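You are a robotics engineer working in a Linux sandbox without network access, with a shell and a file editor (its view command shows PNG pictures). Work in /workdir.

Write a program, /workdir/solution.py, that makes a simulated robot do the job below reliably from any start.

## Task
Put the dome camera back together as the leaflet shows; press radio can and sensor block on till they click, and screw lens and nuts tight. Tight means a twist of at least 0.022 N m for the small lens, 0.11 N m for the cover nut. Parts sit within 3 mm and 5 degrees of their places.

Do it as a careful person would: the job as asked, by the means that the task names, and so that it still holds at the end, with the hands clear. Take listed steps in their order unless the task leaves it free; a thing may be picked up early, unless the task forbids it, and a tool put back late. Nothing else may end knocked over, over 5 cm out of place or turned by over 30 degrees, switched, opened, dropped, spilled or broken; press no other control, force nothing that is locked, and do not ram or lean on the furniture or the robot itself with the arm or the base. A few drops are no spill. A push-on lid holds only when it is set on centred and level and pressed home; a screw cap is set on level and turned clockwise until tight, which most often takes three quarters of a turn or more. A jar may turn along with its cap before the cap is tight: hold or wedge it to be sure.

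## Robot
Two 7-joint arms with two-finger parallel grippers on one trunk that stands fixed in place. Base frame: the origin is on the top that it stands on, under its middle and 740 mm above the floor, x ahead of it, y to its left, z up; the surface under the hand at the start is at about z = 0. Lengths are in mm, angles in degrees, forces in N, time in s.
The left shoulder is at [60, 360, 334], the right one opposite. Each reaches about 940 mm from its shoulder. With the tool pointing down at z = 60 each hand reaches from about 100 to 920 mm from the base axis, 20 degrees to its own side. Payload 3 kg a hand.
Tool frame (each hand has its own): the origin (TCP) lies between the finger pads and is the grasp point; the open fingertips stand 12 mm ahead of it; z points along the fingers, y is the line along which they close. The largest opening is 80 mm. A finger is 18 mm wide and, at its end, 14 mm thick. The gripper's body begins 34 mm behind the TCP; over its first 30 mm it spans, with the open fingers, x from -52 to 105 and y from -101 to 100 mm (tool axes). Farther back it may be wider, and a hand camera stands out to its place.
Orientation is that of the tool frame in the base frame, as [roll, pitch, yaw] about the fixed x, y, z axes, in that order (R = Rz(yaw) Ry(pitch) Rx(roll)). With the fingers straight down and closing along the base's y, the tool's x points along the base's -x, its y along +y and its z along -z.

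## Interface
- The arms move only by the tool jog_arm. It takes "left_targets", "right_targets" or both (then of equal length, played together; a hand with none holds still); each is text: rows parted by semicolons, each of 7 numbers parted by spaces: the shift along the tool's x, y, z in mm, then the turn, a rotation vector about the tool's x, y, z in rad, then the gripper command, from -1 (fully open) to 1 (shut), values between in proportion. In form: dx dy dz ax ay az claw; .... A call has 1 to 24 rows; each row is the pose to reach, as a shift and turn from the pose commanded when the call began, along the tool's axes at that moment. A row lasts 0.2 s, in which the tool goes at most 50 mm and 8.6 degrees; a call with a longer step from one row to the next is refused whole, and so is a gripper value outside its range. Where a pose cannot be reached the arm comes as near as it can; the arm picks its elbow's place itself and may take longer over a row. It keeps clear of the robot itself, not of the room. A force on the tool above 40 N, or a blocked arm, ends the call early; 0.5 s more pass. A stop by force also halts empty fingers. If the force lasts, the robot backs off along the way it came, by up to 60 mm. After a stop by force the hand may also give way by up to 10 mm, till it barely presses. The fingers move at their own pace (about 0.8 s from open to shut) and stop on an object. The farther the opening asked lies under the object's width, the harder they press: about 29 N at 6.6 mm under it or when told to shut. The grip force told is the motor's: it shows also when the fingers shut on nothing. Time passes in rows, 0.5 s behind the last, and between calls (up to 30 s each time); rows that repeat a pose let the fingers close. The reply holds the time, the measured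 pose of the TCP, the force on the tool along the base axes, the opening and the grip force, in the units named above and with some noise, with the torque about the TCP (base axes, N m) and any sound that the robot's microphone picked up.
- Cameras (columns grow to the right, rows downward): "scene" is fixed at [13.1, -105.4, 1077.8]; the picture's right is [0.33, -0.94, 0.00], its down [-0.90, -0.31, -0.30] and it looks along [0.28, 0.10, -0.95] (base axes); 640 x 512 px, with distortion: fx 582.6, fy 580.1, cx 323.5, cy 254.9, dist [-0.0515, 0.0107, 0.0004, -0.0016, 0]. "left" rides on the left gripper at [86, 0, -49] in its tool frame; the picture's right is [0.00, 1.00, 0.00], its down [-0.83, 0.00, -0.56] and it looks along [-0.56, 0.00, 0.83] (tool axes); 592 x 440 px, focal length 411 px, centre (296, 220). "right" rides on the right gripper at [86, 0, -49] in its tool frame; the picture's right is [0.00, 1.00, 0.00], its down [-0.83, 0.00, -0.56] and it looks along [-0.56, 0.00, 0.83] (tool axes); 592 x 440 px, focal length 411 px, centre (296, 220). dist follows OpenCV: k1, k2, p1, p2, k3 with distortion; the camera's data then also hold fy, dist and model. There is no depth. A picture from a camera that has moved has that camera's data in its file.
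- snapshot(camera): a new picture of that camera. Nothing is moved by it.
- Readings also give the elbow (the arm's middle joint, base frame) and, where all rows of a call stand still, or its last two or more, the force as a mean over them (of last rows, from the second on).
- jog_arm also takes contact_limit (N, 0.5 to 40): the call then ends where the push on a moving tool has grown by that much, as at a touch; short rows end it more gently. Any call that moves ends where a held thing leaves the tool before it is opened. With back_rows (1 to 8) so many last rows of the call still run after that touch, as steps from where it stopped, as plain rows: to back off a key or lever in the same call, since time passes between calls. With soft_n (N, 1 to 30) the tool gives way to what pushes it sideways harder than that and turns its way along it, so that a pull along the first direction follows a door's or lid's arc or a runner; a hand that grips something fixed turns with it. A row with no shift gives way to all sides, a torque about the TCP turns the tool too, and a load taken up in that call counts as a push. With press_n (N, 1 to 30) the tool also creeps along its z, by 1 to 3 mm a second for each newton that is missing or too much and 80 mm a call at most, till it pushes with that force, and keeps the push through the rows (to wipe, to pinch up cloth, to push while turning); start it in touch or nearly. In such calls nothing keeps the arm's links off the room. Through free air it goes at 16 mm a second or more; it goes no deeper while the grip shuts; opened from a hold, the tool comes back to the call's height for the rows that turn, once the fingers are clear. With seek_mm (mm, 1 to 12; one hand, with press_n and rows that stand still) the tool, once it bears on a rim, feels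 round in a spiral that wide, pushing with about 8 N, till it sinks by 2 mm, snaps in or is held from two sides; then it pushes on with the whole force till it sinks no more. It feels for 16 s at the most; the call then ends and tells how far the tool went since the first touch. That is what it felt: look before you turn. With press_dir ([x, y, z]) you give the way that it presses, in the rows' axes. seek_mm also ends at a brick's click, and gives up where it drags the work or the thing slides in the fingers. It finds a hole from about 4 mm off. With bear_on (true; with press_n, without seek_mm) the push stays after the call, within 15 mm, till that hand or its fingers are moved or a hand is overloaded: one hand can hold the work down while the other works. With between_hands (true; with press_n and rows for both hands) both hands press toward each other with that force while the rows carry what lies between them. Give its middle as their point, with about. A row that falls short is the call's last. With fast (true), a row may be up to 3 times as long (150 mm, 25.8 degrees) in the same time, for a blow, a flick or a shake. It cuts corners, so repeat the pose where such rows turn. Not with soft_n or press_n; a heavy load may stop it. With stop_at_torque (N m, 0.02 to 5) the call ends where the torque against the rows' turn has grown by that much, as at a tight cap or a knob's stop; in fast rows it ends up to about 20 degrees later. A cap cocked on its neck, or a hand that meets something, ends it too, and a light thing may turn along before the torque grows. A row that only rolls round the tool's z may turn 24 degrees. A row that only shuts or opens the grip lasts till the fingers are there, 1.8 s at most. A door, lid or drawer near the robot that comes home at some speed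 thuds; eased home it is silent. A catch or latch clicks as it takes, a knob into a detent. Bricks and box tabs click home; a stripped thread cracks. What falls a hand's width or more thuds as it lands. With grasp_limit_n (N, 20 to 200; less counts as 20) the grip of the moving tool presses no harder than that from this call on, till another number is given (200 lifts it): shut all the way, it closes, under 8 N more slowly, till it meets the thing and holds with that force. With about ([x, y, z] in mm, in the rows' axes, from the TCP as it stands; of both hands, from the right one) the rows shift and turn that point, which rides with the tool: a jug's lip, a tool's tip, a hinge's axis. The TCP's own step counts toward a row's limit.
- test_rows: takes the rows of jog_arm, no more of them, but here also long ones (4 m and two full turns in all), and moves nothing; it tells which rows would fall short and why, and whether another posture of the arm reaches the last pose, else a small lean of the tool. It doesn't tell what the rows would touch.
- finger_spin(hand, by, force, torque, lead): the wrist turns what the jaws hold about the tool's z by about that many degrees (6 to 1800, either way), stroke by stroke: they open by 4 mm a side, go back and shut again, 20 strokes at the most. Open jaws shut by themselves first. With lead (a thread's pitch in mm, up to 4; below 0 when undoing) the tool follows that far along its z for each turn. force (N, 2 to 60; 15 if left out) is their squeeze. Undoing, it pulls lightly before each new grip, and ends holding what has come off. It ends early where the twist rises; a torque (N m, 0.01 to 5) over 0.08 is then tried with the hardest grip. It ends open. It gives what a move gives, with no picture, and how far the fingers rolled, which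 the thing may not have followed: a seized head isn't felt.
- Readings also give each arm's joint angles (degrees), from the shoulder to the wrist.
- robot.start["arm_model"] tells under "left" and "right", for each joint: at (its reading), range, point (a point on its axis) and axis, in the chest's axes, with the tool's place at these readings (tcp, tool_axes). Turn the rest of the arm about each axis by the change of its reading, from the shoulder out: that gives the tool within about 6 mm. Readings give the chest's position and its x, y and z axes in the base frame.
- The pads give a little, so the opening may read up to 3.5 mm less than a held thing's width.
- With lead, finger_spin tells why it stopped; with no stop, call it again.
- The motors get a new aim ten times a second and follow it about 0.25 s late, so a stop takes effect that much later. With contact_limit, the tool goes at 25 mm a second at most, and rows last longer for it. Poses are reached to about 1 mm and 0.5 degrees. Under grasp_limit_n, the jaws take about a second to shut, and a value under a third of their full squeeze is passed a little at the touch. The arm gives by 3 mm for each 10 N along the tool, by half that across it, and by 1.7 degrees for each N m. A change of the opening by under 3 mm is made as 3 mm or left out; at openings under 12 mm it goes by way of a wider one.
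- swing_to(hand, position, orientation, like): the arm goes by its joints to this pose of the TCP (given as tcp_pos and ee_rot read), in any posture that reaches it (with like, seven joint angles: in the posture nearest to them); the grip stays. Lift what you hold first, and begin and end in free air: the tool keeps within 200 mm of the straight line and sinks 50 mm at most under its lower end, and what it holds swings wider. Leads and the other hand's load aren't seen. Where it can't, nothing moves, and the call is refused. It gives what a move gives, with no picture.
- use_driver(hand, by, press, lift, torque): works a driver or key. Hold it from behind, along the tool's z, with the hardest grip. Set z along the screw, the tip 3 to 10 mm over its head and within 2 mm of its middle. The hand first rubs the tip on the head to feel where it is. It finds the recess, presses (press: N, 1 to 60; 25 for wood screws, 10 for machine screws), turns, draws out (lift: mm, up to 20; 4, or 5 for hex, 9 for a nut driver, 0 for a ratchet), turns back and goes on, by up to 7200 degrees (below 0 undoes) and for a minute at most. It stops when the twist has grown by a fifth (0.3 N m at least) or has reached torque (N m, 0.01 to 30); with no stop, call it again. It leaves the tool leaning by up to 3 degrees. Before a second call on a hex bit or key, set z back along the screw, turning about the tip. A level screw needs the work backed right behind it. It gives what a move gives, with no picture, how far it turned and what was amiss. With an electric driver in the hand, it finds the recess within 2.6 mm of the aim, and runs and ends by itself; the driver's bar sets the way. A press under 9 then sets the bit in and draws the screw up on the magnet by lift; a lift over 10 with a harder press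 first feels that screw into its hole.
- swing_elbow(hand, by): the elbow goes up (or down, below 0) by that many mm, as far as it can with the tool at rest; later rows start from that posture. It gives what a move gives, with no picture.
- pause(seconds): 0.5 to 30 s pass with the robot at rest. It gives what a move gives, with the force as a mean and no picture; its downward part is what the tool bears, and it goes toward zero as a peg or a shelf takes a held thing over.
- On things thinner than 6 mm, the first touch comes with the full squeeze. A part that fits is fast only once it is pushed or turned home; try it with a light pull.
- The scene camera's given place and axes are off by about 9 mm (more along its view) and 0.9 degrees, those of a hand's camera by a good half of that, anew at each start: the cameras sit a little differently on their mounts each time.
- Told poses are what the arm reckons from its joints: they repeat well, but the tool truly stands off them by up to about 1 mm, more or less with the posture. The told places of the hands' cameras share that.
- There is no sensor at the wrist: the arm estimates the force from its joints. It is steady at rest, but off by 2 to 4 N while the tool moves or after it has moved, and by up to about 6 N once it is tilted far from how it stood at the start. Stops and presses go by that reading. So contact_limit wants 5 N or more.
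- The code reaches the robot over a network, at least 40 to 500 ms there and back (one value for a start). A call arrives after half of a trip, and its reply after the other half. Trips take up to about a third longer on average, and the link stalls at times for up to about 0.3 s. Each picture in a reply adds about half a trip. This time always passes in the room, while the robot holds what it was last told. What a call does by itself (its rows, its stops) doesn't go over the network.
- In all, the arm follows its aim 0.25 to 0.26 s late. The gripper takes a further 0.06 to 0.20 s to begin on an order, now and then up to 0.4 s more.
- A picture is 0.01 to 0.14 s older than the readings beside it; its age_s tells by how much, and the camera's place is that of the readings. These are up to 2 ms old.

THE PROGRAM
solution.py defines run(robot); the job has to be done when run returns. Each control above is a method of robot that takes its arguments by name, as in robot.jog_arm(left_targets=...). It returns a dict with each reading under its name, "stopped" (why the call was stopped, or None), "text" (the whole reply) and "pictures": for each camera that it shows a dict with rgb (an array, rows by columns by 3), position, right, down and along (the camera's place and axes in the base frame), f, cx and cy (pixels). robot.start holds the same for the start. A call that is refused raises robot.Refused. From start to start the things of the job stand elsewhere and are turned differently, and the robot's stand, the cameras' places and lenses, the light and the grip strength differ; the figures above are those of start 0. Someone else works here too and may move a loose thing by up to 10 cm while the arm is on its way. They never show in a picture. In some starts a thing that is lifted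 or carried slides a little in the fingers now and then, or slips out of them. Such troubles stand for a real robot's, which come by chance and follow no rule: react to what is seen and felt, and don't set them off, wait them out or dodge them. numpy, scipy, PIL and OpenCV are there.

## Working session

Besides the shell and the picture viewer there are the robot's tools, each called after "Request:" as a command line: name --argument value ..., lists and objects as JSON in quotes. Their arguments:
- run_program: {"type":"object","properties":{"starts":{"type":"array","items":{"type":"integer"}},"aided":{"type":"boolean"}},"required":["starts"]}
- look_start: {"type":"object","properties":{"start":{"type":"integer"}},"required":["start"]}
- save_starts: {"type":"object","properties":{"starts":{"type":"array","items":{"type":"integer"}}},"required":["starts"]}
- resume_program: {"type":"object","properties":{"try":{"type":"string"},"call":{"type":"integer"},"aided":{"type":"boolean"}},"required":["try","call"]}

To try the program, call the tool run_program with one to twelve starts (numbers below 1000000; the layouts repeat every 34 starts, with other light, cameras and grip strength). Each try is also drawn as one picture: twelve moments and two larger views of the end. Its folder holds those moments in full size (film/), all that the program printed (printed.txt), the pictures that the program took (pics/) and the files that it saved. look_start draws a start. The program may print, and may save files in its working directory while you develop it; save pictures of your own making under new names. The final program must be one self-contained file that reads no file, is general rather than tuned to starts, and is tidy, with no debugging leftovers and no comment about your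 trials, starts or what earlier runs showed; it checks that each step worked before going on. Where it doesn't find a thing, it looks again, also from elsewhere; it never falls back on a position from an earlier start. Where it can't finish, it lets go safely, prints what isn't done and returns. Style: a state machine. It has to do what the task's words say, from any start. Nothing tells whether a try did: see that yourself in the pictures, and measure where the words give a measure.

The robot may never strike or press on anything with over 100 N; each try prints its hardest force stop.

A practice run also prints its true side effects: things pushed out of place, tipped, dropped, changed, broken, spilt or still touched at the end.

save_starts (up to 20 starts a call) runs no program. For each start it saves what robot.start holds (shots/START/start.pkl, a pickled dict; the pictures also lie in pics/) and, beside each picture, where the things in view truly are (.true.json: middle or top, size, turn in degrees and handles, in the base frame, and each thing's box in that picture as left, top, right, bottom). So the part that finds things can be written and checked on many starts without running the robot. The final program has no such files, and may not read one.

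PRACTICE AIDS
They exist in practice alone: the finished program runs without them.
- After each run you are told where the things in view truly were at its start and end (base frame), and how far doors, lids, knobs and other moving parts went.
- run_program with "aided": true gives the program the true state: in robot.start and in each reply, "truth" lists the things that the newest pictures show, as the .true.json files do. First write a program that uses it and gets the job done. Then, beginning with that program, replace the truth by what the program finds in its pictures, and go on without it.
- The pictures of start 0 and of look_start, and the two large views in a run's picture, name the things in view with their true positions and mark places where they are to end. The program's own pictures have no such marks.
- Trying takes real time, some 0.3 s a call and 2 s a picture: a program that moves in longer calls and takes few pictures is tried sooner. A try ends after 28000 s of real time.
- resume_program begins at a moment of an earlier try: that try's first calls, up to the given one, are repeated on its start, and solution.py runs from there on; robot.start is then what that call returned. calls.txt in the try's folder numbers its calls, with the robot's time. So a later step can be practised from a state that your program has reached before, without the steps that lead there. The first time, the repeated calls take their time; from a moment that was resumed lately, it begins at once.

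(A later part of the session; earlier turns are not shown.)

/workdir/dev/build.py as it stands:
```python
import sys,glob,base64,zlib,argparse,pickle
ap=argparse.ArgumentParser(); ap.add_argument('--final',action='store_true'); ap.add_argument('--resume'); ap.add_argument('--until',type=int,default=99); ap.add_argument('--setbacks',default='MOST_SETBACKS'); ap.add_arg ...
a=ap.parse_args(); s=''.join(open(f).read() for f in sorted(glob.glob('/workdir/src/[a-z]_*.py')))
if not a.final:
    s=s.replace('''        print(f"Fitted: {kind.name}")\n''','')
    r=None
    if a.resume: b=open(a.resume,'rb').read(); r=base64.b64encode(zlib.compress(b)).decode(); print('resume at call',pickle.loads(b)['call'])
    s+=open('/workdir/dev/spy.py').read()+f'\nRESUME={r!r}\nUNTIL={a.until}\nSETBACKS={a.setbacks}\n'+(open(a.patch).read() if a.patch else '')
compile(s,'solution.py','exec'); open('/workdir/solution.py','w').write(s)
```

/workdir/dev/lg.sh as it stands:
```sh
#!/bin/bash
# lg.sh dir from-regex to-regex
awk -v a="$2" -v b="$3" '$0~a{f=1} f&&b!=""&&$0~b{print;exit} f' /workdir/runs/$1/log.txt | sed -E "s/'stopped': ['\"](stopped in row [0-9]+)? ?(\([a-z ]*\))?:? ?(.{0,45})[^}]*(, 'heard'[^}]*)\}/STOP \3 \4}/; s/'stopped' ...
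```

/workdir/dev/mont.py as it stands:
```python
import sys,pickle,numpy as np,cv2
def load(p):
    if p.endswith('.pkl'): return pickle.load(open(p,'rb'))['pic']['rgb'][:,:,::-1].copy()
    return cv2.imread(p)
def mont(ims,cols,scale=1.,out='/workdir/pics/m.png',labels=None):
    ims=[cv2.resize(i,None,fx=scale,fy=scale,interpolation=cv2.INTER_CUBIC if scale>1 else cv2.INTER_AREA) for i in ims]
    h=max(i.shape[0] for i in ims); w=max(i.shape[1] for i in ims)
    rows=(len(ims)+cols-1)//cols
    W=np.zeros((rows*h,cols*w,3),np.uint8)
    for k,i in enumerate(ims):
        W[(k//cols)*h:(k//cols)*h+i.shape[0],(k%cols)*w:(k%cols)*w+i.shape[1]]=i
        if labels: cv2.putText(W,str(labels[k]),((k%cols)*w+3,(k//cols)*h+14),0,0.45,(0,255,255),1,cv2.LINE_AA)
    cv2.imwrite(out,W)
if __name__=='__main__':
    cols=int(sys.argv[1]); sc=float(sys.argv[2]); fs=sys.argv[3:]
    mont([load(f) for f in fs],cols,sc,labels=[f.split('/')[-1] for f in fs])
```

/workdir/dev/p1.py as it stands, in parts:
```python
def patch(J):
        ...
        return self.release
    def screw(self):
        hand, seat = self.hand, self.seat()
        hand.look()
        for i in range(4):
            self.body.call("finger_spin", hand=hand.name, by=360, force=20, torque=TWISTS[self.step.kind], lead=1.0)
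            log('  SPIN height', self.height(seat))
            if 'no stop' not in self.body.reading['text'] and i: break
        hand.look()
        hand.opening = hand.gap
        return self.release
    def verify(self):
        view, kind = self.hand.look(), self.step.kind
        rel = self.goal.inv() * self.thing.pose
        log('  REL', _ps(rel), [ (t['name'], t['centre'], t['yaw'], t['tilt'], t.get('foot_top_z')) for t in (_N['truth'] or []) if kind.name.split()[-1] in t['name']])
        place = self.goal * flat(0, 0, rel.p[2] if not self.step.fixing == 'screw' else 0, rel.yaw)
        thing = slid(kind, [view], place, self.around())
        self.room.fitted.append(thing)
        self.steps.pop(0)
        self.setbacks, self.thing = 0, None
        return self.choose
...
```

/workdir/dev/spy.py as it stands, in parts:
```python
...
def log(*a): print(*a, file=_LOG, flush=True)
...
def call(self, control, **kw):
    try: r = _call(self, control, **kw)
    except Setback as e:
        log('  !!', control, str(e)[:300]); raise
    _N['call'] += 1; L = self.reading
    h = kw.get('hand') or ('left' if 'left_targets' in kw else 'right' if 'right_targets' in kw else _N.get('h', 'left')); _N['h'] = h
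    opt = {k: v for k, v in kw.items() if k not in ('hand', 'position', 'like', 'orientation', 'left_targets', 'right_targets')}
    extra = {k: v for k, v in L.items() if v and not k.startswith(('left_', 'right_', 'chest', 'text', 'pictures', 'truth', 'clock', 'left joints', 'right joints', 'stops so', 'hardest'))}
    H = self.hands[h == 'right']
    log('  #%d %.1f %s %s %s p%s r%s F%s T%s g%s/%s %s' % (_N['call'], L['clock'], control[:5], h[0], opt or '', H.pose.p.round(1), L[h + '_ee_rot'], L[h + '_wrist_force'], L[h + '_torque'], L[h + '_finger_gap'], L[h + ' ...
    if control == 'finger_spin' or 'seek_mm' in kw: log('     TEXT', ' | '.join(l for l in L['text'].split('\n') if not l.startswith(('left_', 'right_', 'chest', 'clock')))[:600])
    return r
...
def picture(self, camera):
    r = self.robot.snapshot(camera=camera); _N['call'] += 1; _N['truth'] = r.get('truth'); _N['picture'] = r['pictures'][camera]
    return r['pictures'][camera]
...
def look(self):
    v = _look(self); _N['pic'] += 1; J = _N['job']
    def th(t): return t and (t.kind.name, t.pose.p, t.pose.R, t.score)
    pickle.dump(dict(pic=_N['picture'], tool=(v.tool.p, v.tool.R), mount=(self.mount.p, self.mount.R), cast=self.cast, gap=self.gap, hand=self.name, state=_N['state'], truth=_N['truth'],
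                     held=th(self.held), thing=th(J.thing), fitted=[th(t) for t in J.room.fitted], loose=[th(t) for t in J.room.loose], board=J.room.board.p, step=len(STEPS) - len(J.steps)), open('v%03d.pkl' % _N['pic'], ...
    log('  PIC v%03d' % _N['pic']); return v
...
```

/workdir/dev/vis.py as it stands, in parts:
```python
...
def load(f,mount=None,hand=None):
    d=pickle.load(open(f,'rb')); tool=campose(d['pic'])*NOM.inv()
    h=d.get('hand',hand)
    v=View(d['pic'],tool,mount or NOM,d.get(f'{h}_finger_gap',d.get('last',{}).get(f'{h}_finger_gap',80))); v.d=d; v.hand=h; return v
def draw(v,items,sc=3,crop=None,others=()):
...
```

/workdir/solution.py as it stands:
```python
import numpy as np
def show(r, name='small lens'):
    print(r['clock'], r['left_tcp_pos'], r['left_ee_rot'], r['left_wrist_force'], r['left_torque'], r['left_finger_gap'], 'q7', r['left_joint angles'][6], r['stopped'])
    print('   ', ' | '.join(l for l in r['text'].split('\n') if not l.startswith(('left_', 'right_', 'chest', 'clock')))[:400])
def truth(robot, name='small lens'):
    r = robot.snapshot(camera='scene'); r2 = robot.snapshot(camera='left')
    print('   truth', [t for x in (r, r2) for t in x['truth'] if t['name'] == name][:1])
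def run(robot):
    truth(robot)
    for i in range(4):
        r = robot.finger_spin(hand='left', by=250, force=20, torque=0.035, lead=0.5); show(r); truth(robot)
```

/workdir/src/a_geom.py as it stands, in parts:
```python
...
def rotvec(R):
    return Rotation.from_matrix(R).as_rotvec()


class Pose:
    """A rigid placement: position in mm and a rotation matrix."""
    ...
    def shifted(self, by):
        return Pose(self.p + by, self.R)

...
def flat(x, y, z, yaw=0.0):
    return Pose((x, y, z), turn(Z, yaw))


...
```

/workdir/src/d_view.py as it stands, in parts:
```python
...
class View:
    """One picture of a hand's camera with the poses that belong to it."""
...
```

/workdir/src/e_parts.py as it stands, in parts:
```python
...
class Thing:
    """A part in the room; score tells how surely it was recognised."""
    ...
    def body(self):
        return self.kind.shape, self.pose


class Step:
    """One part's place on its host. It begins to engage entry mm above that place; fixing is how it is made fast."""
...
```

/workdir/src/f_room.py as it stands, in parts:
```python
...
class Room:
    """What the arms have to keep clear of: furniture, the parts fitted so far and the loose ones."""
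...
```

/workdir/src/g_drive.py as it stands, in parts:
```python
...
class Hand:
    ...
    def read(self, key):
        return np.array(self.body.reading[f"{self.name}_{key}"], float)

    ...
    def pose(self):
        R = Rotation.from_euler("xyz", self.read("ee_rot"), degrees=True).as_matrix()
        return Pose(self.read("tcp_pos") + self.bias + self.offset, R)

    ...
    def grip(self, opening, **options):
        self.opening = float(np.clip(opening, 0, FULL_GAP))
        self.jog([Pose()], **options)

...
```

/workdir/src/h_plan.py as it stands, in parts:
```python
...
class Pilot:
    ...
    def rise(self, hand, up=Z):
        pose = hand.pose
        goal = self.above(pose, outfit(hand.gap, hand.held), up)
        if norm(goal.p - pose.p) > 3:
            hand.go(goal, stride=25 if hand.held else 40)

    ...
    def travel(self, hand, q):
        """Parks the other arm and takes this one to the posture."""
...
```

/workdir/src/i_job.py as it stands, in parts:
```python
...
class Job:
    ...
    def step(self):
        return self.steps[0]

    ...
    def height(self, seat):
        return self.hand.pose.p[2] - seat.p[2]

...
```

View /workdir/runs/013_start1/film.png

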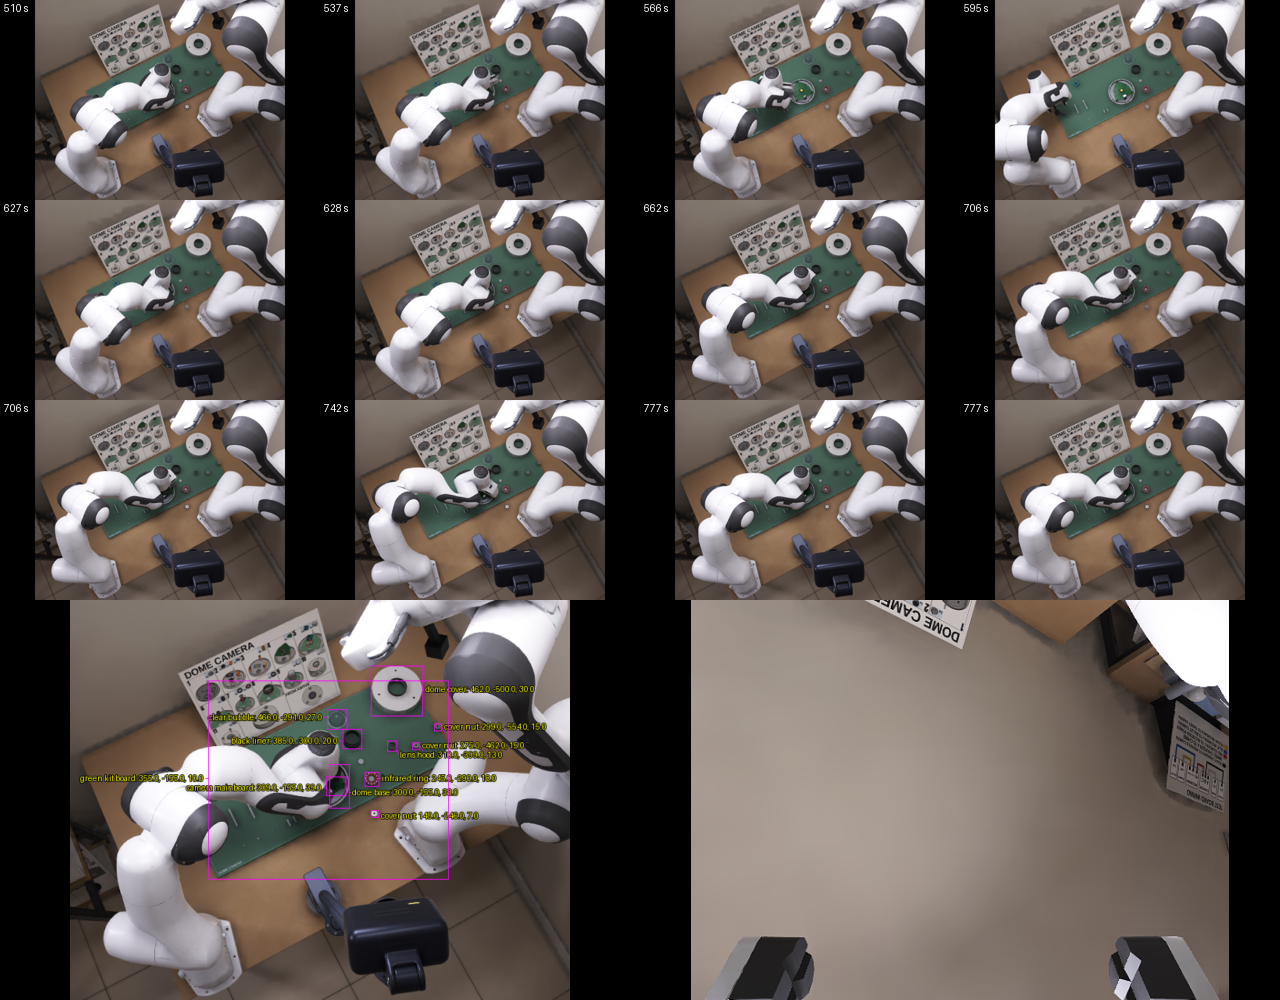

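```bash
cd /workdir; ls runs/013_start1 runs/013_start1/pics runs/013_start1/film; FULL=1 W=200 dev/lg.sh 012_start1 "^CHOOSE .sensor" "^CARRY"; sed -n '321,337p' runs/013_start1/calls.txt | tr '\n' ';';  sed -n '321,337p' runs/012_start1/calls.txt | tr '\n' ';'
```

```text
runs/013_start1:
calls.txt
film
film.png
pics
printed.txt
solution.py

runs/013_start1/film:
00_510s.png
01_537s.png
02_566s.png
03_595s.png
04_627s.png
05_628s.png
06_662s.png
07_706s.png
08_706s.png
09_742s.png
10_777s.png
11_777s.png

runs/013_start1/pics:
462_left.json
462_left.png
463_scene.json
463_scene.png
464_left.json
464_left.png
467_scene.json
467_scene.png
468_left.json
468_left.png
471_scene.json
471_scene.png
472_left.json
472_left.png
474_scene.json
474_scene.png
475_left.json
475_left.png
477_scene.json
477_scene.png
478_left.json
478_left.png
CHOOSE [sensor block] real 489
INSPECT [sensor block] real 489
  #322 511.6 swing l  p[490.7  54.1 123.1] r[-179.8, -22.1, 149.8] F[-2.4, 0.1, 0.0] T[-0.13, -0.41, -0.1] g79.8/0.1 
  PIC v001
  identify sensor block 1 [471.41  63.72   8.  ] y26.5 t0.0 0.92
  recognised True sensor block [471.41  63.72   8.  ] y26.5 t0.0 0.92
  plan ('left', True, 28, 17, ([471.41,  63.72,  23.5 ]), ([ 0.,  0., -1.]), 9, ([ 299.85, -154.25,   54.35]), ([ 0.,  0., -1.]))
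APPROACH [sensor block] real 495
  #325 517.5 swing l  p[471.8  64.6  92.4] r[179.9, 0.1, -153.4] F[-0.7, -0.6, 1.8] T[0.04, -0.13, 0.01] g79.8/0.1 
  PIC v002
  recognised True sensor block [471.81  63.84   8.02] y26.7 t0.0 1.2
  plan ('left', True, 28, 12, ([471.81,  63.84,  23.52]), ([ 0.,  0., -1.]), 4, ([ 299.85, -154.25,   54.35]), ([ 0.,  0., -1.]))
PICK [sensor block] real 502
  #328 519.8 jog_a l  p[472.5  63.1  92.6] r[179.9, 0.0, -153.1] F[-1.1, 0.4, 1.8] T[-0.14, -0.17, -0.06] g79.8/0.1 
  #329 521.0 jog_a l  p[471.   63.6  49.5] r[179.8, 0.0, -153.1] F[-1.0, 1.2, 1.8] T[-0.14, -0.16, 0.05] g38.2/0.1 
  #330 522.4 jog_a l {cl: 6.0} p[472.   64.1  29.3] r[-179.6, -0.1, -153.4] F[-1.0, 1.9, 2.5] T[-0.18, -0.25, 0.03] g38.2/0.0 
  #331 523.4 jog_a l {cl: 6.0} p[471.7  64.5  23. ] r[180.0, 0.2, -153.4] F[-1.1, 1.0, 2.8] T[-0.16, -0.21, 0.13] g38.2/0.0 
  #333 525.6 jog_a l  p[471.5  64.3  23. ] r[180.0, 0.2, -153.4] F[-1.2, 0.7, 2.7] T[-0.14, -0.21, 0.12] g27.4/30.8 
  #334 526.8 jog_a l  p[471.7  64.4  33.3] r[180.0, 0.1, -153.4] F[-1.2, 1.6, -0.1] T[-0.06, -0.25, -0.1] g27.4/30.8 
  #335 528.0 jog_a l  p[471.6  64.2  97.3] r[180.0, 0.1, -153.4] F[-0.7, 1.0, 0.0] T[-0.15, -0.17, -0.07] g27.4/31.0 
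CARRY [sensor block] real 512
321 509.6 s snapshot;322 511.6 s swing_to;323 512.7 s pause;324 512.8 s snapshot;325 517.5 s swing_to;326 518.5 s pause;327 518.7 s snapshot;328 519.8 s jog_arm;329 521.0 s jog_arm;330 522.4 s jog_arm;331 523.4 s jog_arm;332 524.6 s pause;333 525.6 s jog_arm;334 526.8 s jog_arm;335 527.7 s jog_arm;336 530.1 s swing_to;337 531.2 s jog_arm;321 509.6 s snapshot;322 511.6 s swing_to;323 512.7 s pause;324 512.8 s snapshot;325 517.5 s swing_to;326 518.5 s pause;327 518.7 s snapshot;328 519.8 s jog_arm;329 521.0 s jog_arm;330 522.4 s jog_arm;331 523.4 s jog_arm;332 524.6 s pause;333 525.6 s jog_arm;334 526.8 s jog_arm;335 528.0 s jog_arm;336 530.4 s swing_to;337 531.4 s jog_arm;
```

```bash
cd /workdir; python3 - <<'E'
p='dev/p1.py'; s=open(p).read()
a=s.index('    def screw'); b=s.index('    def verify')
s=s[:a]+'''    def screw(self):
        hand, seat = self.hand, self.seat()
        def tr():
            self.body.picture(hand.name)
            log('  TRUTH', [(t['centre'], t['yaw'], t['tilt'], t.get('foot_top_z')) for t in (_N['truth'] or []) if t['name'] in (self.step.kind.name, 'dome base')])
        tr()
        for i in range(7):
            stopped = self.body.call("finger_spin", hand=hand.name, by=250, force=20, torque=TWISTS[self.step.kind], lead=0.5)
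            log('  SPIN height', self.height(seat)); tr()
            if stopped or abs(self.body.reading['fingers rolled'] - 250) > 5: break
        hand.opening = hand.gap
        return self.release
'''+s[b:]
open(p,'w').write(s)
E
cd dev; python3 build.py --resume ../runs/011_start1/state07.pkl --patch p1.py --until 10 --setbacks 3
```

```text
resume at call 321
```

Request:
resume_program --try "011_start1" --call 321 --aided true

```text
start 1: the program ran to its end; ended at 777 s after 111 calls; force stops 0; side effects: none; picture: runs/014_start1/film.png
truly, at the start (base frame, mm): power board middle [281.0, -15.0, 15.0], turned -42.0 degrees; desiccant block middle [195.0, 84.0, 14.0], turned -162.0 degrees; small loudspeaker middle [444.0, -151.0, 14.0], turned -47.0 degrees; brass spacer middle [183.0, -147.0, 10.0], turned -170.0 degrees; brass spacer middle [154.0, 71.0, 10.0], turned -160.0 degrees; brass spacer middle [291.0, 213.0, 18.0], turned 43.0 degrees; camera mainboard middle [339.0, 100.0, 20.0], turned -90.0 degrees; infrared ring middle [245.0, -290.0, 18.0], turned -90.0 degrees; lens hood middle [310.0, -399.0, 13.0], turned -122.0 degrees; black liner middle [385.0, -300.0, 20.0], turned -90.0 degrees; clear bubble middle [466.0, -291.0, 27.0], turned -100.0 degrees; dome cover middle [462.0, -500.0, 30.0], turned 119.0 degrees; radio can middle [367.0, -27.0, 14.0], turned -124.0 degrees; sensor block middle [471.0, 63.0, 19.0], turned -63.0 degrees; small lens middle [337.0, 211.0, 17.0], turned -22.0 degrees; cover nut middle [149.0, -246.0, 7.0], turned -133.0 degrees
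truly, at the end (base frame, mm): desiccant block middle [314.0, -191.0, 20.0], turned 90.0 degrees; brass spacer middle [361.0, -155.0, 24.0], turned -127.0 degrees; brass spacer middle [265.0, -205.0, 24.0], turned 104.0 degrees; camera mainboard middle [309.0, -154.0, 39.0], turned -90.0 degrees; infrared ring middle [245.0, -290.0, 18.0], turned -90.0 degrees; lens hood middle [310.0, -399.0, 13.0], turned -122.0 degrees; black liner middle [385.0, -300.0, 20.0], turned -90.0 degrees; clear bubble middle [466.0, -291.0, 27.0], turned -100.0 degrees; dome cover middle [462.0, -500.0, 30.0], turned 119.0 degrees; radio can middle [261.0, -154.0, 42.0], turned -90.0 degrees; sensor block middle [300.0, -154.0, 49.0], turned -90.0 degrees; small lens middle [300.0, -154.0, 62.0], turned -69.0 degrees; cover nut middle [149.0, -246.0, 7.0], turned -133.0 degrees; cover nut middle [299.0, -554.0, 15.0], turned -113.0 degrees; cover nut middle [275.0, -462.0, 15.0], turned 146.0 degrees; dome base middle [300.0, -155.0, 38.0], turned -90.0 degrees
done 10, calls 432, pics 13, clock 777, real 447
```

```bash
cd /workdir; FULL=1 W=330 dev/lg.sh 014_start1 "^INSERT .small" "^RELEASE"
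```

```text
INSERT [small lens] real 151
  #414 633.4 jog_a l {cl: 6.0} p[ 300.4 -155.1   71.8] r[-180.0, -0.3, 89.5] F[-0.6, 0.4, 2.4] T[-0.03, -0.17, 0.12] g17.1/30.9 {STOP the force on the tool changed by as much as w}
  TOUCH height 1.8558471129423282
SCREW [small lens] real 157
  TRUTH [([300.0, -155.0, 63.0], -70.0, 0, [54.0, 72.0]), ([300.0, -155.0, 38.0], -90.0, 0, [8.0, 68.0])]
  #417 668.6 finge l {'by': 250, 'force': 20, 'torque': 0.035, 'lead': 0.5} p[ 300.2 -154.1   71. ] r[-179.8, -0.4, 21.7] F[-1.6, 2.4, 0.8] T[-0.25, -0.31, -0.02] g28.3/0.0 {'fingers rolled': 250.0, 'strokes': 6}
     TEXT fingers rolled: 250.0 | strokes: 6
  SPIN height 1.055847112942331
  TRUTH [([300.0, -154.0, 63.0], 40.0, 0, [54.0, 72.0]), ([300.0, -155.0, 38.0], -90.0, 0, [8.0, 68.0])]
  #419 694.4 finge l {'by': 250, 'force': 20, 'torque': 0.035, 'lead': 0.5} p[ 300.  -154.    70.8] r[-179.6, -0.4, -48.8] F[-1.4, 0.4, 0.9] T[-0.04, -0.28, 0.19] g28.3/0.1 {'fingers rolled': 250.0, 'strokes': 4}
     TEXT fingers rolled: 250.0 | strokes: 4
  SPIN height 0.8558471129423282
  TRUTH [([300.0, -155.0, 63.0], 150.0, 0, [54.0, 72.0])]
  #421 738.1 finge l {'by': 250, 'force': 20, 'torque': 0.035, 'lead': 0.5} p[ 299.7 -154.7   70.4] r[179.5, -0.1, 61.3] F[0.4, 1.8, 1.6] T[-0.31, -0.04, 0.06] g28.3/0.0 {'fingers rolled': 250.0, 'strokes': 7}
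     TEXT fingers rolled: 250.0 | strokes: 7
  SPIN height 0.4558471129423225
  TRUTH [([300.0, -154.0, 62.0], -99.0, 0, [53.0, 71.0]), ([300.0, -155.0, 38.0], -90.0, 0, [8.0, 68.0])]
  #423 756.5 finge l {'by': 250, 'force': 20, 'torque': 0.035, 'lead': 0.5} p[ 300.3 -154.4   70.6] r[179.8, -0.5, -9.2] F[-0.7, 1.4, 2.1] T[-0.1, -0.12, 0.02] g28.3/0.0 {'fingers rolled': 250.0, 'strokes': 3}
     TEXT fingers rolled: 250.0 | strokes: 3
  SPIN height 0.6558471129423253
  TRUTH [([300.0, -154.0, 62.0], 11.0, 0, [53.0, 71.0]), ([300.0, -155.0, 38.0], -90.0, 0, [8.0, 68.0])]
  #425 771.2 finge l {'by': 250, 'force': 20, 'torque': 0.035, 'lead': 0.5} p[ 300.1 -153.4   70.7] r[-179.3, -0.6, -87.6] F[-2.0, -0.2, 1.2] T[-0.02, -0.32, -0.01] g28.3/0.0 {STOP the twist at the wrist rose to the torque ask}
     TEXT fingers rolled: 70.0 | strokes: 3 | stopped: the twist at the wrist rose to the torque asked for
  SPIN height 0.7558471129423197
  TRUTH [([300.0, -154.0, 62.0], -69.0, 0, [53.0, 71.0])]
RELEASE [small lens] real 443
```

```bash
cd /workdir; python3 - <<'E'
p='dev/p1.py'; s=open(p).read()
a=s.index('        for i in range(7)'); b=s.index('        hand.opening = hand.gap')
s=s[:a]+'''        lens = self.step.kind is LENS
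        for i in range(9):
            stopped = self.body.call("finger_spin", hand=hand.name, by=1300 if lens else 500, force=20, torque=TWISTS[self.step.kind], lead=0.5 if lens else 0.8)
            log('  SPIN height', self.height(seat)); tr()
            if stopped: break
        for t in (1, 1) if len(self.steps) > 1 else (1, 1.5, 2, 3, 5):
            stopped = self.body.call("finger_spin", hand=hand.name, by=90, force=20, torque=t * TWISTS[self.step.kind], lead=0.5 if lens else 0.8); tr()
'''+s[b:]
open(p,'w').write(s)
E
cd dev; python3 build.py --resume ../runs/011_start1/state07.pkl --patch p1.py --setbacks 3
```

```text
resume at call 321
```

Request:
resume_program --try "011_start1" --call 321 --aided true

```text
start 1: the program ran to its end; ended at 973 s after 197 calls; force stops 0; side effects: dm hood is still touched; picture: runs/015_start1/film.png
truly, at the start (base frame, mm): power board middle [281.0, -15.0, 15.0], turned -42.0 degrees; desiccant block middle [195.0, 84.0, 14.0], turned -162.0 degrees; small loudspeaker middle [444.0, -151.0, 14.0], turned -47.0 degrees; brass spacer middle [183.0, -147.0, 10.0], turned -170.0 degrees; brass spacer middle [154.0, 71.0, 10.0], turned -160.0 degrees; brass spacer middle [291.0, 213.0, 18.0], turned 43.0 degrees; camera mainboard middle [339.0, 100.0, 20.0], turned -90.0 degrees; infrared ring middle [245.0, -290.0, 18.0], turned -90.0 degrees; lens hood middle [310.0, -399.0, 13.0], turned -122.0 degrees; black liner middle [385.0, -300.0, 20.0], turned -90.0 degrees; clear bubble middle [466.0, -291.0, 27.0], turned -100.0 degrees; dome cover middle [462.0, -500.0, 30.0], turned 119.0 degrees; radio can middle [367.0, -27.0, 14.0], turned -124.0 degrees; sensor block middle [471.0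, 63.0, 19.0], turned -63.0 degrees; small lens middle [337.0, 211.0, 17.0], turned -22.0 degrees; cover nut middle [149.0, -246.0, 7.0], turned -133.0 degrees
truly, at the end (base frame, mm): lens hood middle [307.0, -398.0, 13.0], turned -129.0 degrees; black liner middle [385.0, -300.0, 20.0], turned -90.0 degrees; clear bubble middle [466.0, -291.0, 27.0], turned -100.0 degrees; dome cover middle [462.0, -500.0, 30.0], turned 119.0 degrees; cover nut middle [149.0, -246.0, 7.0], turned -133.0 degrees; cover nut middle [299.0, -554.0, 15.0], turned -113.0 degrees; cover nut middle [275.0, -462.0, 15.0], turned 146.0 degrees; dome base middle [300.0, -155.0, 38.0], turned -90.0 degrees; green kit board middle [355.0, -155.0, 10.0], turned -90.0 degrees; dome camera leaflet middle [631.0, -133.0, 133.0], turned -89.0 degrees
Setback in pick lens hood : the fingers did not close on the lens hood
Setback in pick lens hood : the fingers did not close on the lens hood
Setback in pick lens hood : the fingers did not close on the lens hood
Not done: lens hood
Not done: black liner
Not done: clear bubble
Not done: dome cover
Not done: cover nut
Not done: cover nut
Not done: cover nut
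done 11, calls 518, pics 23, clock 972, real 889
```

```bash
cd /workdir; W=250 dev/lg.sh 015_start1 "^INSERT .small" "^RECOVER"
```

```text
INSERT [small lens] real 213
  #413 634.3 jog_a l {cl: 6.0} p[ 300.5 -153.    76.7] F[-0.7, 1.1, 1.0] g17.0/30.9 {STOP the force on the tool changed by as much as w}
  TOUCH height 4.681202933673916
SCREW [small lens] real 219
  TRUTH [([300.0, -153.0, 69.0], -3.0, 0, [60.0, 78.0]), ([300.0, -155.0, 38.0], -90.0, 0, [8.0, 68.0])]
  #416 703.3 finge l {'by': 1300, 'force': 20, 'torque': 0.035, 'lead': 0.5} p[ 299.5 -154.7   76.7] F[-1.0, 1.2, 1.4] g28.0/0.1 {'fingers rolled': 696.0, 'strokes': 11}
     TEXT fingers rolled: 696.0 | strokes: 11
  SPIN height 4.581202933673907
  TRUTH [([299.0, -155.0, 63.0], 26.0, 0, [54.0, 72.0])]
  #418 774.3 finge l {'by': 1300, 'force': 20, 'torque': 0.035, 'lead': 0.5} p[ 300.3 -154.3   77.1] F[-0.9, -0.1, 1.0] g27.8/0.0 {'fingers rolled': 358.0, 'strokes': 11}
     TEXT fingers rolled: 358.0 | strokes: 11
  SPIN height 4.981202933673913
  TRUTH [([300.0, -155.0, 62.0], 28.0, 0, [53.0, 71.0]), ([300.0, -155.0, 38.0], -90.0, 0, [8.0, 68.0])]
  #420 809.3 finge l {'by': 1300, 'force': 20, 'torque': 0.035, 'lead': 0.5} p[ 299.1 -153.8   77.1] F[-1.6, 1.8, 1.0] g27.5/0.1 {STOP the twist at the wrist rose to the torque ask}
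     TEXT fingers rolled: 225.0 | strokes: 7 | stopped: the twist at the wrist rose to the torque asked for
  SPIN height 4.981202933673913
  TRUTH [([299.0, -155.0, 62.0], 152.0, 0, [53.0, 71.0])]
  #422 820.7 finge l {'by': 90, 'force': 20, 'torque': 0.035, 'lead': 0.5} p[ 299.4 -153.8   76.9] F[0.0, 1.6, 1.3] g26.7/0.0 {STOP the twist at the wrist rose to the torque ask}
     TEXT fingers rolled: 3.0 | strokes: 2 | stopped: the twist at the wrist rose to the torque asked for
  TRUTH [([300.0, -155.0, 62.0], 147.0, 0, [53.0, 71.0])]
  #424 832.3 finge l {'by': 90, 'force': 20, 'torque': 0.035, 'lead': 0.5} p[ 299.4 -153.6   76.8] F[-0.9, 2.2, 0.6] g26.9/0.0 {STOP the twist at the wrist rose to the torque ask}
     TEXT fingers rolled: 3.0 | strokes: 2 | stopped: the twist at the wrist rose to the torque asked for
  TRUTH [([300.0, -155.0, 62.0], 147.0, 0, [53.0, 71.0])]
RELEASE [small lens] real 709
  #426 833.4 jog_a l  p[ 299.4 -153.5   76.7] F[-0.9, 2.1, 0.7] g33.8/0.1 
  #427 834.6 jog_a l  p[ 299.4 -154.1   88.9] F[-0.8, 1.3, -0.4] g33.8/0.0 
  #428 835.4 jog_a l  p[ 299.  -154.    92.5] F[0.2, 1.0, -0.6] g33.8/0.1 
  #429 836.6 jog_a l  p[ 299.  -153.9   92.4] F[0.1, 1.0, -0.6] g79.8/0.1 
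VERIFY [small lens] real 713
  PIC v013
  REL [-0.38 -0.45  4.68] y-159.5 t0.5 [('lens hood', [310.0, -399.0, 13.0], -122.0, 0, [8.0, 17.0]), ('small lens', [300.0, -155.0, 62.0], 147.0, 0, [53.0, 71.0])]
   fit small lens d [-0.21 -0.78 -0.  ] [0. 0. 0.] [ 299.71 -153.96   55.31] y-160.0 t0.0 sup 0.38 n160
CHOOSE [infrared ring] real 715
INSPECT [infrared ring] real 715
  #432 839.0 jog_a l  p[ 298.8 -154.    97.4] F[0.2, 0.6, -1.4] g79.8/0.1 
  #433 842.2 swing l  p[ 382.5 -267.2  301.4] F[-0.8, 1.4, 0.8] g79.8/0.0 
  #434 844.8 swing l  p[ 265.1 -302.3  117.8] F[0.1, 0.5, 0.8] g79.8/0.0 
  PIC v014
  identify infrared ring 1 [ 245.89 -289.46   14.6 ] y-0.1 t0.0 1.05
  recognised True infrared ring [ 245.89 -289.46   14.6 ] y-0.1 t0.0 1.05
  plan ('left', True, 42, 66, ([ 245.89, -289.46,   25.6 ]), ([ 0.,  0., -1.]), 8, ([ 299.71, -153.96,   66.31]), ([ 0.,  0., -1.]))
APPROACH [infrared ring] real 727
  #437 849.3 swing l  p[ 314.7 -340.1  309.5] F[-1.6, 2.3, 0.4] g79.8/0.0 
  #438 851.3 swing l  p[ 246.2 -289.1   97.9] F[0.3, 0.9, 1.4] g79.8/0.1 
  PIC v015
  recognised True infrared ring [ 245.24 -290.13   14.63] y-0.0 t0.0 1.02
  plan ('left', True, 42, 43, ([ 245.24, -290.13,   25.63]), ([ 0.,  0., -1.]), 4, ([ 299.71, -153.96,   66.31]), ([ 0.,  0., -1.]))
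PICK [infrared ring] real 734
  #441 853.9 jog_a l  p[ 245.8 -290.3   96.5] F[0.1, 1.6, 1.9] g79.8/0.1 
  #442 855.1 jog_a l  p[ 245.3 -290.4   52.4] F[-0.8, 0.8, 1.8] g51.8/0.1 
  #443 856.7 jog_a l {cl: 6.0} p[ 245.2 -289.5   31.1] F[-2.5, 1.1, 2.7] g51.8/0.1 
  #444 857.7 jog_a l {cl: 6.0} p[ 244.8 -290.5   26. ] F[-2.5, 1.1, 2.3] g51.8/0.1 
  #446 860.3 jog_a l  p[ 245.  -290.5   25.7] F[-1.8, 0.4, 1.9] g41.1/30.7 
  #447 861.5 jog_a l  p[ 245.3 -290.7   36.3] F[-0.6, 0.4, 0.0] g41.1/30.8 
  #448 862.7 jog_a l  p[ 245.  -290.8   98.3] F[-1.7, 0.5, -1.5] g41.1/30.8 
CARRY [infrared ring] real 747
  #449 864.3 swing l  p[ 300.8 -153.2   98.7] F[-0.9, 0.7, 0.6] g41.1/30.9 
ALIGN [infrared ring] real 749
  #450 865.1 jog_a l  p[ 299.  -154.6   93.1] F[0.1, 1.9, 2.3] g41.1/30.8 
  PIC v016
   fit infrared ring d [-0.01  0.06 -0.81] [ 0.    0.01 -0.04] [ 299.76 -153.93   82.94] y-9.9 t0.0 sup 0.66 n331
   fit small lens d [ 1.46  0.57 -0.  ] [ 0.  0. -0.] [ 301.16 -153.39   55.3 ] y-160.0 t0.0 sup 0.77 n51
  #453 867.4 jog_a l  p[ 300.6 -154.3   89.2] F[-0.9, 0.7, 2.2] g41.1/30.7 
  #455 869.3 jog_a l  p[ 301.  -153.7   85.6] F[-0.9, 0.0, 1.5] g41.1/30.8 
INSERT [infrared ring] real 759
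  #457 871.9 jog_a l {cl: 6.0} p[ 301.4 -153.8   80.1] F[-2.0, 0.7, 2.4] g41.1/30.9 {STOP the force on the tool changed by as much as w}
  TOUCH height 14.338600403962346
  #459 876.7 jog_a l {'press_n': 8, 'seek_mm': 3} p[ 299.8 -155.3   63.3] F[-1.8, 1.4, 3.0] g41.1/30.5 {STOP it sank and bears again, or is held from two }
     TEXT left joints allow a turn about the tool's z of: [180.0, -220.0] | the left tool went since the first touch: [-1.1, -1.2, -16.3] | stopped in row 2 (left hand): it sank and bears again, or is held from two sides; the commanded pose is now th
  #460 877.9 jog_a l {cl: 6.0} p[ 300.3 -155.4   63.3] F[-1.8, 1.7, 3.2] g41.1/30.5 {STOP the force on the tool changed by as much as w}
  TOUCH2 height -2.4613995960376513
RELEASE [infrared ring] real 782
  #461 878.9 jog_a l  p[ 300.3 -155.5   63.2] F[-1.6, 1.4, 2.1] g48.2/0.1 
  #462 880.0 jog_a l  p[ 300.3 -156.    75.2] F[-1.1, 0.1, -0.2] g48.2/0.1 
  #463 880.9 jog_a l  p[ 299.6 -155.5   96.7] F[0.7, 1.2, -0.4] g48.2/0.2 
  #464 882.1 jog_a l  p[ 299.9 -155.7   96.8] F[0.6, 1.3, -0.2] g80.0/0.0 
VERIFY [infrared ring] real 788
  PIC v017
  REL [ 0.99  1.39 -2.46] y149.7 t0.4 [('infrared ring', [300.0, -155.0, 56.0], -101.0, 0, [53.0, 59.0])]
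   fit infrared ring d [-0.47 -1.41  0.01] [ 0.    0.   -0.68] [ 300.7  -154.8    52.85] y-10.9 t0.0 sup 0.72 n271
CHOOSE [lens hood] real 790
INSPECT [lens hood] real 790
  #467 886.2 swing l  p[276.5 209.1 840.8] F[-0.7, 0.9, 1.1] g80.0/0.1 
  #468 889.6 swing r  p[ 353.8 -396.7  104.7] F[-0.2, -1.2, -3.0] g80.0/0.2 
  PIC v018
  identify lens hood 1 [ 310.7  -398.16    8.  ] y-24.0 t0.0 1.27
  recognised True lens hood [ 310.7  -398.16    8.  ] y-24.0 t0.0 1.27
  plan ('left', True, 28, 115, ([ 310.7 , -398.16,   22.8 ]), ([ 0.,  0., -1.]), 11, ([ 301.16, -153.39,   76.3 ]), ([ 0.,  0., -1.]))
APPROACH [lens hood] real 800
  #471 895.8 swing r  p[ 276.4 -208.6  839.8] F[-0.6, -0.5, -2.9] g80.0/0.1 
  #472 899.8 swing l  p[ 310.8 -398.    97.2] F[-0.7, 1.7, 1.5] g80.0/0.0 
  PIC v019
  recognised True lens hood [ 309.94 -398.08    8.01] y-24.0 t0.0 1.19
  plan ('left', True, 28, 104, ([ 309.94, -398.08,   22.81]), ([ 0.,  0., -1.]), 12, ([ 301.16, -153.39,   76.3 ]), ([ 0.,  0., -1.]))
PICK [lens hood] real 810
  #475 902.8 swing l  p[ 310.2 -397.4   97.6] F[0.7, 0.9, 1.4] g80.0/0.1 
  #476 904.2 jog_a l  p[ 310.2 -398.1   48.9] F[0.0, 1.3, 1.8] g38.4/0.0 
  #477 906.0 jog_a l {cl: 6.0} p[ 310.5 -398.4   29.7] F[-1.3, 1.5, 1.1] g38.4/0.2 
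  #478 907.2 jog_a l {cl: 6.0} p[ 310.  -397.8   22.1] F[-0.7, 1.2, 1.1] g38.4/0.1 
  #480 909.3 jog_a l  p[ 309.9 -398.    22.3] F[-0.8, 1.0, 1.6] g14.7/30.3 
  SETBACK the fingers did not close on the lens hood
RECOVER [lens hood] real 817
```

```bash
cd /workdir; W=200 dev/lg.sh 015_start1 "^PICK .sensor" "^PICK .radio"; W=200 dev/lg.sh 015_start1 "^PICK .small" "^SCREW"
```

```text
PICK [sensor block] real 13
  #328 520.0 jog_a l  p[471.2  64.2  91.6] F[0.5, -0.3, 2.0] g79.8/0.1 
  #329 521.2 jog_a l  p[472.5  63.5  50. ] F[-1.6, 1.1, 1.6] g38.2/0.1 
  #330 522.8 jog_a l {cl: 6.0} p[471.7  63.8  29.5] F[-1.2, 1.6, 2.5] g38.2/0.0 
  #331 523.8 jog_a l {cl: 6.0} p[471.2  64.3  23. ] F[-1.3, 1.0, 1.8] g38.2/0.0 
  #333 525.9 jog_a l  p[471.3  64.2  23.3] F[-1.2, 1.0, 1.9] g27.4/31.4 
  #334 527.1 jog_a l  p[471.2  64.3  33.3] F[-1.1, 1.7, -0.7] g27.5/30.3 
  #335 528.3 jog_a l  p[471.3  63.8  97.7] F[0.0, 1.7, -0.9] g27.4/30.4 
CARRY [sensor block] real 26
  #336 530.7 swing l  p[ 301.2 -153.7   97.9] F[-1.3, 1.2, 0.3] g27.4/30.9 
ALIGN [sensor block] real 30
  #337 531.7 jog_a l  p[ 299.7 -154.5   70.3] F[-1.2, 1.5, 2.0] g27.4/31.0 
  PIC v003
   fit sensor block d [-0.    0.06  0.3 ] [ 0.   -0.    0.06] [ 300.04 -154.1    54.04] y-0.5 t0.1 sup 0.47 n122
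   fit mainboard d [ 0.1   0.2  -0.04] [0.   0.   0.18] [ 299.95 -154.04   34.11] y-0.3 t0.0 sup 0.62 n324
  #340 534.6 jog_a l  p[ 299.3 -155.1   65.2] F[-1.9, 0.4, 0.6] g27.4/30.6 
  #342 536.7 jog_a l  p[ 300.  -153.7   62.6] F[-1.9, -0.3, 2.2] g27.4/30.6 
INSERT [sensor block] real 43
  #344 539.1 jog_a l {cl: 6.0} p[ 300.1 -154.3   58.2] F[-1.6, 1.0, 2.3] g27.4/31.0 {STOP the force on the tool changed by as much as w}
  TOUCH height 3.8083368878933257
CLICK [sensor block] real 54
  #346 542.8 jog_a l {'press_n': 28.0} p[ 300.4 -154.7   56.7] F[-5.4, 9.5, 28.2] g27.4/31.1 {'heard': 'snap'}
  #347 544.5 jog_a l {'press_n': 3} p[ 299.9 -154.2   57.1] F[1.6, -0.2, 1.8] g27.4/30.7 
RELEASE [sensor block] real 73
  #348 546.0 jog_a l  p[ 299.  -153.7   56.3] F[-0.2, 0.8, 1.7] g34.2/0.0 
  #349 547.2 jog_a l  p[ 299.6 -153.6   68.2] F[-0.5, 1.8, 0.0] g34.2/0.0 
  #350 548.0 jog_a l  p[ 299.4 -153.2   92.2] F[-1.2, 1.4, -0.4] g34.2/0.1 
  #351 549.2 jog_a l  p[ 299.5 -153.3   92.1] F[-1.2, 1.4, -0.3] g80.0/0.1 
VERIFY [sensor block] real 80
  PIC v004
  REL [ 0.12 -0.07  2.71] y-0.0 t0.0 [('sensor block', [299.0, -155.0, 49.0], -90.0, 0, [39.0, 60.0])]
   fit sensor block d [ 0.13 -0.06 -0.  ] [ 0.    0.   -0.69] [ 300.08 -154.1    41.51] y-1.0 t0.0 sup 0.55 n171
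CHOOSE [radio can] real 82
INSPECT [radio can] real 82
  #354 553.3 swing l  p[276.  209.4 841. ] F[-0.8, 0.2, 1.8] g80.0/0.0 
  #355 556.5 swing r  p[388.3 -13.  110.3] F[0.6, -1.0, 0.1] g80.0/0.1 
  PIC v005
  identify radio can 1 [371.18 -21.04  17.11] y60.5 t83.0 1.2
  #358 561.5 swing r  p[367.6 -39.2 115.4] F[-0.4, -0.3, -1.3] g80.0/0.0 
  PIC v006
  identify radio can 2 [367.32 -26.22   8.  ] y55.1 t0.0 0.9
  recognised True radio can [367.32 -26.22   8.  ] y55.1 t0.0 0.9
  plan ('left', True, 18, 17, ([367.32, -26.22,  23.5 ]), ([ 0.,  0., -1.]), 16, ([ 260.95, -153.82,   51.21]), ([ 0.,  0., -1.]))
APPROACH [radio can] real 99
  #361 568.0 swing r  p[ 277.4 -207.3  839.1] F[-2.6, -0.8, -1.4] g80.0/0.0 
  #362 570.5 swing l  p[368.  -26.6  92.3] F[-0.5, 1.0, 1.5] g80.0/0.0 
  PIC v007
  recognised True radio can [367.33 -26.6    8.01] y55.2 t0.0 0.99
  plan ('left', True, 18, 6, ([367.33, -26.6 ,  23.51]), ([ 0.,  0., -1.]), 13, ([ 260.95, -153.82,   51.21]), ([ 0.,  0., -1.]))
PICK [radio can] real 108
PICK [small lens] real 183
  #397 613.4 swing l  p[337.9 212.1  93. ] F[-0.6, -0.1, 0.9] g80.0/0.0 
  #398 615.1 jog_a l  p[338.8 210.5  51.3] F[-1.6, 0.7, 0.4] g27.5/0.1 
  #399 616.7 jog_a l {cl: 6.0} p[337.3 212.2  30.5] F[-1.0, 0.9, 2.3] g27.5/0.0 
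  #400 617.7 jog_a l {cl: 6.0} p[337.8 211.   25.4] F[-0.9, 1.4, 1.0] g27.5/0.1 
  #402 619.8 jog_a l  p[337.8 211.1  25.4] F[-0.9, 1.3, 1.0] g17.0/30.7 
  #403 621.1 jog_a l  p[337.6 211.3  35.3] F[-0.3, 0.5, -1.6] g17.0/30.8 
  #404 623.6 jog_a l  p[337.8 211.2  99.7] F[-1.5, 0.7, -0.7] g17.0/30.8 
CARRY [small lens] real 196
  #405 626.9 swing l  p[ 300.8 -153.9   99.6] F[0.2, 2.4, -0.6] g17.0/31.1 
ALIGN [small lens] real 201
  #406 627.7 jog_a l  p[ 300.2 -154.3   88.3] F[-1.2, 1.2, 0.5] g17.0/30.6 
  PIC v012
   fit small lens d [-0.    0.03 -0.58] [-0. -0.  0.] [ 299.96 -154.06   71.79] y-1.3 t0.2 sup 0.76 n109
   fit sensor block d [-0.17  0.92 -0.  ] [0.   0.   0.59] [ 299.92 -153.19   41.51] y-0.5 t0.0 sup 0.58 n191
  #409 630.0 jog_a l  p[ 299.1 -153.6   82.9] F[-0.8, 0.9, 1.1] g17.0/30.7 
  #411 631.9 jog_a l  p[ 300.8 -152.7   80.4] F[-0.9, 0.4, 1.2] g17.0/30.7 
INSERT [small lens] real 213
  #413 634.3 jog_a l {cl: 6.0} p[ 300.5 -153.    76.7] F[-0.7, 1.1, 1.0] g17.0/30.9 {STOP the force on the tool changed by as much as w}
  TOUCH height 4.681202933673916
SCREW [small lens] real 219
```

```bash
cd /workdir/dev; cat >> vis.py <<'E'
KN={k.name:k for k in (BASE,*KINDS)}
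def th(t): return t and Thing(KN[t[0]],Pose(t[1],t[2]),t[3])
def loadv(f):
    d=pickle.load(open(f,'rb')); v=View(d['pic'],Pose(*d['tool']),Pose(*d['mount']),d['gap'],d['cast']); v.d=d
    v.held=th(d['held']); v.thing=th(d['thing']); v.room=Room(); v.room.board=Pose(d['board']); v.room.fitted=[th(t) for t in d['fitted']]; v.room.loose=[th(t) for t in d['loose']]
    return v
def ps(P): return '%s y%.1f t%.1f' % (P.p.round(2), P.yaw, P.tilt)
E
cat > t16.py <<'E'
from vis import *
v=loadv('../runs/015_start1/v003.pkl'); h=v.held; ims=[]
for dz in (0,2,4,6):
    g=v.tool*h.pose.shifted(dz*Z)
    f=Fit(h.kind.shape,[v],g,(1,0.3,2,0.3,4,0.5),(7,5,3,2),axes=v.tool.R)
    r=v.tool.inv()*f.pose
    print(dz,r.p-h.pose.p,np.degrees(rotvec(r.R@h.pose.R.T)),round(f.support,2))
    if dz in(0,4): ims.append(draw(v,[(h.kind.shape,f.pose)],sc=2,crop=500))
mont(ims,2)
E
python3 t16.py
```

```text
0 [-0.25  0.06  0.18] [ 0.02 -1.37  0.06] 0.46
2 [0.1  0.07 2.52] [-0.02  0.31 -0.09] 0.89
4 [0.08 0.07 2.55] [-0.    0.15 -0.13] 0.88
6 [-0.24  0.1   6.36] [ 0.08 -0.38 -0.1 ] 0.37
```

```bash
cd /workdir/dev; cat > p2.py <<'E'

def patch(J):
    J.steps = [Step(K, BASE, flat(0, 0, 60), 5) for K in (HOOD, LINER, BUBBLE, COVER, NUT)]
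    def pick(self):
        hand, plan, station = self.hand, self.plan, self.plan.pick
        self.pilot.travel(hand, station.q)
        hand.opening = min(FULL_GAP, plan.width + PICK_PLAY)
        hand.go(station.pose.shifted(26 * station.up), stride=15)
        hand.go(station.pose.shifted(6 * station.up), stride=5, contact_limit=TOUCH)
        hand.go(station.pose, stride=3, contact_limit=TOUCH)
        for under in ((0, 1, 2, 4, 8) if self.step.kind is HOOD else (1, 3, 6)):
            hand.grip(plan.width - under)
            self.body.call("pause", seconds=0.5)
            log('  UNDER', under, plan.width - under, hand.gap, hand.read('gripper_force'))
            if self.step.kind is HOOD and under in (1, 4, 8): hand.look()
            hand.grip(plan.width + 8)
        self.pilot.rise(hand); hand.grip(80)
        self.steps.pop(0)
        return self.choose
    Job.pick = pick
E
python3 build.py --resume ../runs/011_start1/state07.pkl --patch p2.py --setbacks 3
```

```text
resume at call 321
```

Request:
resume_program --try "011_start1" --call 321 --aided true

```text
start 1: the program ran to its end; ended at 678 s after 124 calls; force stops 0; side effects: none; picture: runs/016_start1/film.png
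truly, at the start (base frame, mm): power board middle [281.0, -15.0, 15.0], turned -42.0 degrees; desiccant block middle [195.0, 84.0, 14.0], turned -162.0 degrees; small loudspeaker middle [444.0, -151.0, 14.0], turned -47.0 degrees; brass spacer middle [183.0, -147.0, 10.0], turned -170.0 degrees; brass spacer middle [154.0, 71.0, 10.0], turned -160.0 degrees; brass spacer middle [291.0, 213.0, 18.0], turned 43.0 degrees; camera mainboard middle [339.0, 100.0, 20.0], turned -90.0 degrees; infrared ring middle [245.0, -290.0, 18.0], turned -90.0 degrees; lens hood middle [310.0, -399.0, 13.0], turned -122.0 degrees; black liner middle [385.0, -300.0, 20.0], turned -90.0 degrees; clear bubble middle [466.0, -291.0, 27.0], turned -100.0 degrees; dome cover middle [462.0, -500.0, 30.0], turned 119.0 degrees; radio can middle [367.0, -27.0, 14.0], turned -124.0 degrees; sensor block middle [471.0, 63.0, 19.0], turned -63.0 degrees; small lens middle [337.0, 211.0, 17.0], turned -22.0 degrees; cover nut middle [149.0, -246.0, 7.0], turned -133.0 degrees
truly, at the end (base frame, mm): small loudspeaker middle [262.0, -155.0, 20.0], turned -54.0 degrees; camera mainboard middle [309.0, -155.0, 39.0], turned -90.0 degrees; infrared ring middle [245.0, -290.0, 18.0], turned -90.0 degrees; lens hood middle [309.0, -399.0, 13.0], turned -120.0 degrees; black liner middle [390.0, -302.0, 20.0], turned -101.0 degrees; clear bubble middle [466.0, -291.0, 27.0], turned -100.0 degrees; dome cover middle [462.0, -499.0, 30.0], turned 119.0 degrees; radio can middle [367.0, -27.0, 14.0], turned -124.0 degrees; sensor block middle [471.0, 63.0, 19.0], turned -63.0 degrees; small lens middle [337.0, 211.0, 17.0], turned -22.0 degrees; cover nut middle [149.0, -246.0, 7.0], turned -133.0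 degrees; cover nut middle [299.0, -554.0, 15.0], turned -113.0 degrees; cover nut middle [275.0, -462.0, 15.0], turned 146.0 degrees; dome base middle [300.0, -155.0, 38.0], turned -90.0 degrees; green kit board middle [355.0, -155.0, 10.0], turned -90.0 degrees
done 18, calls 445, pics 13, clock 678, real 177
```

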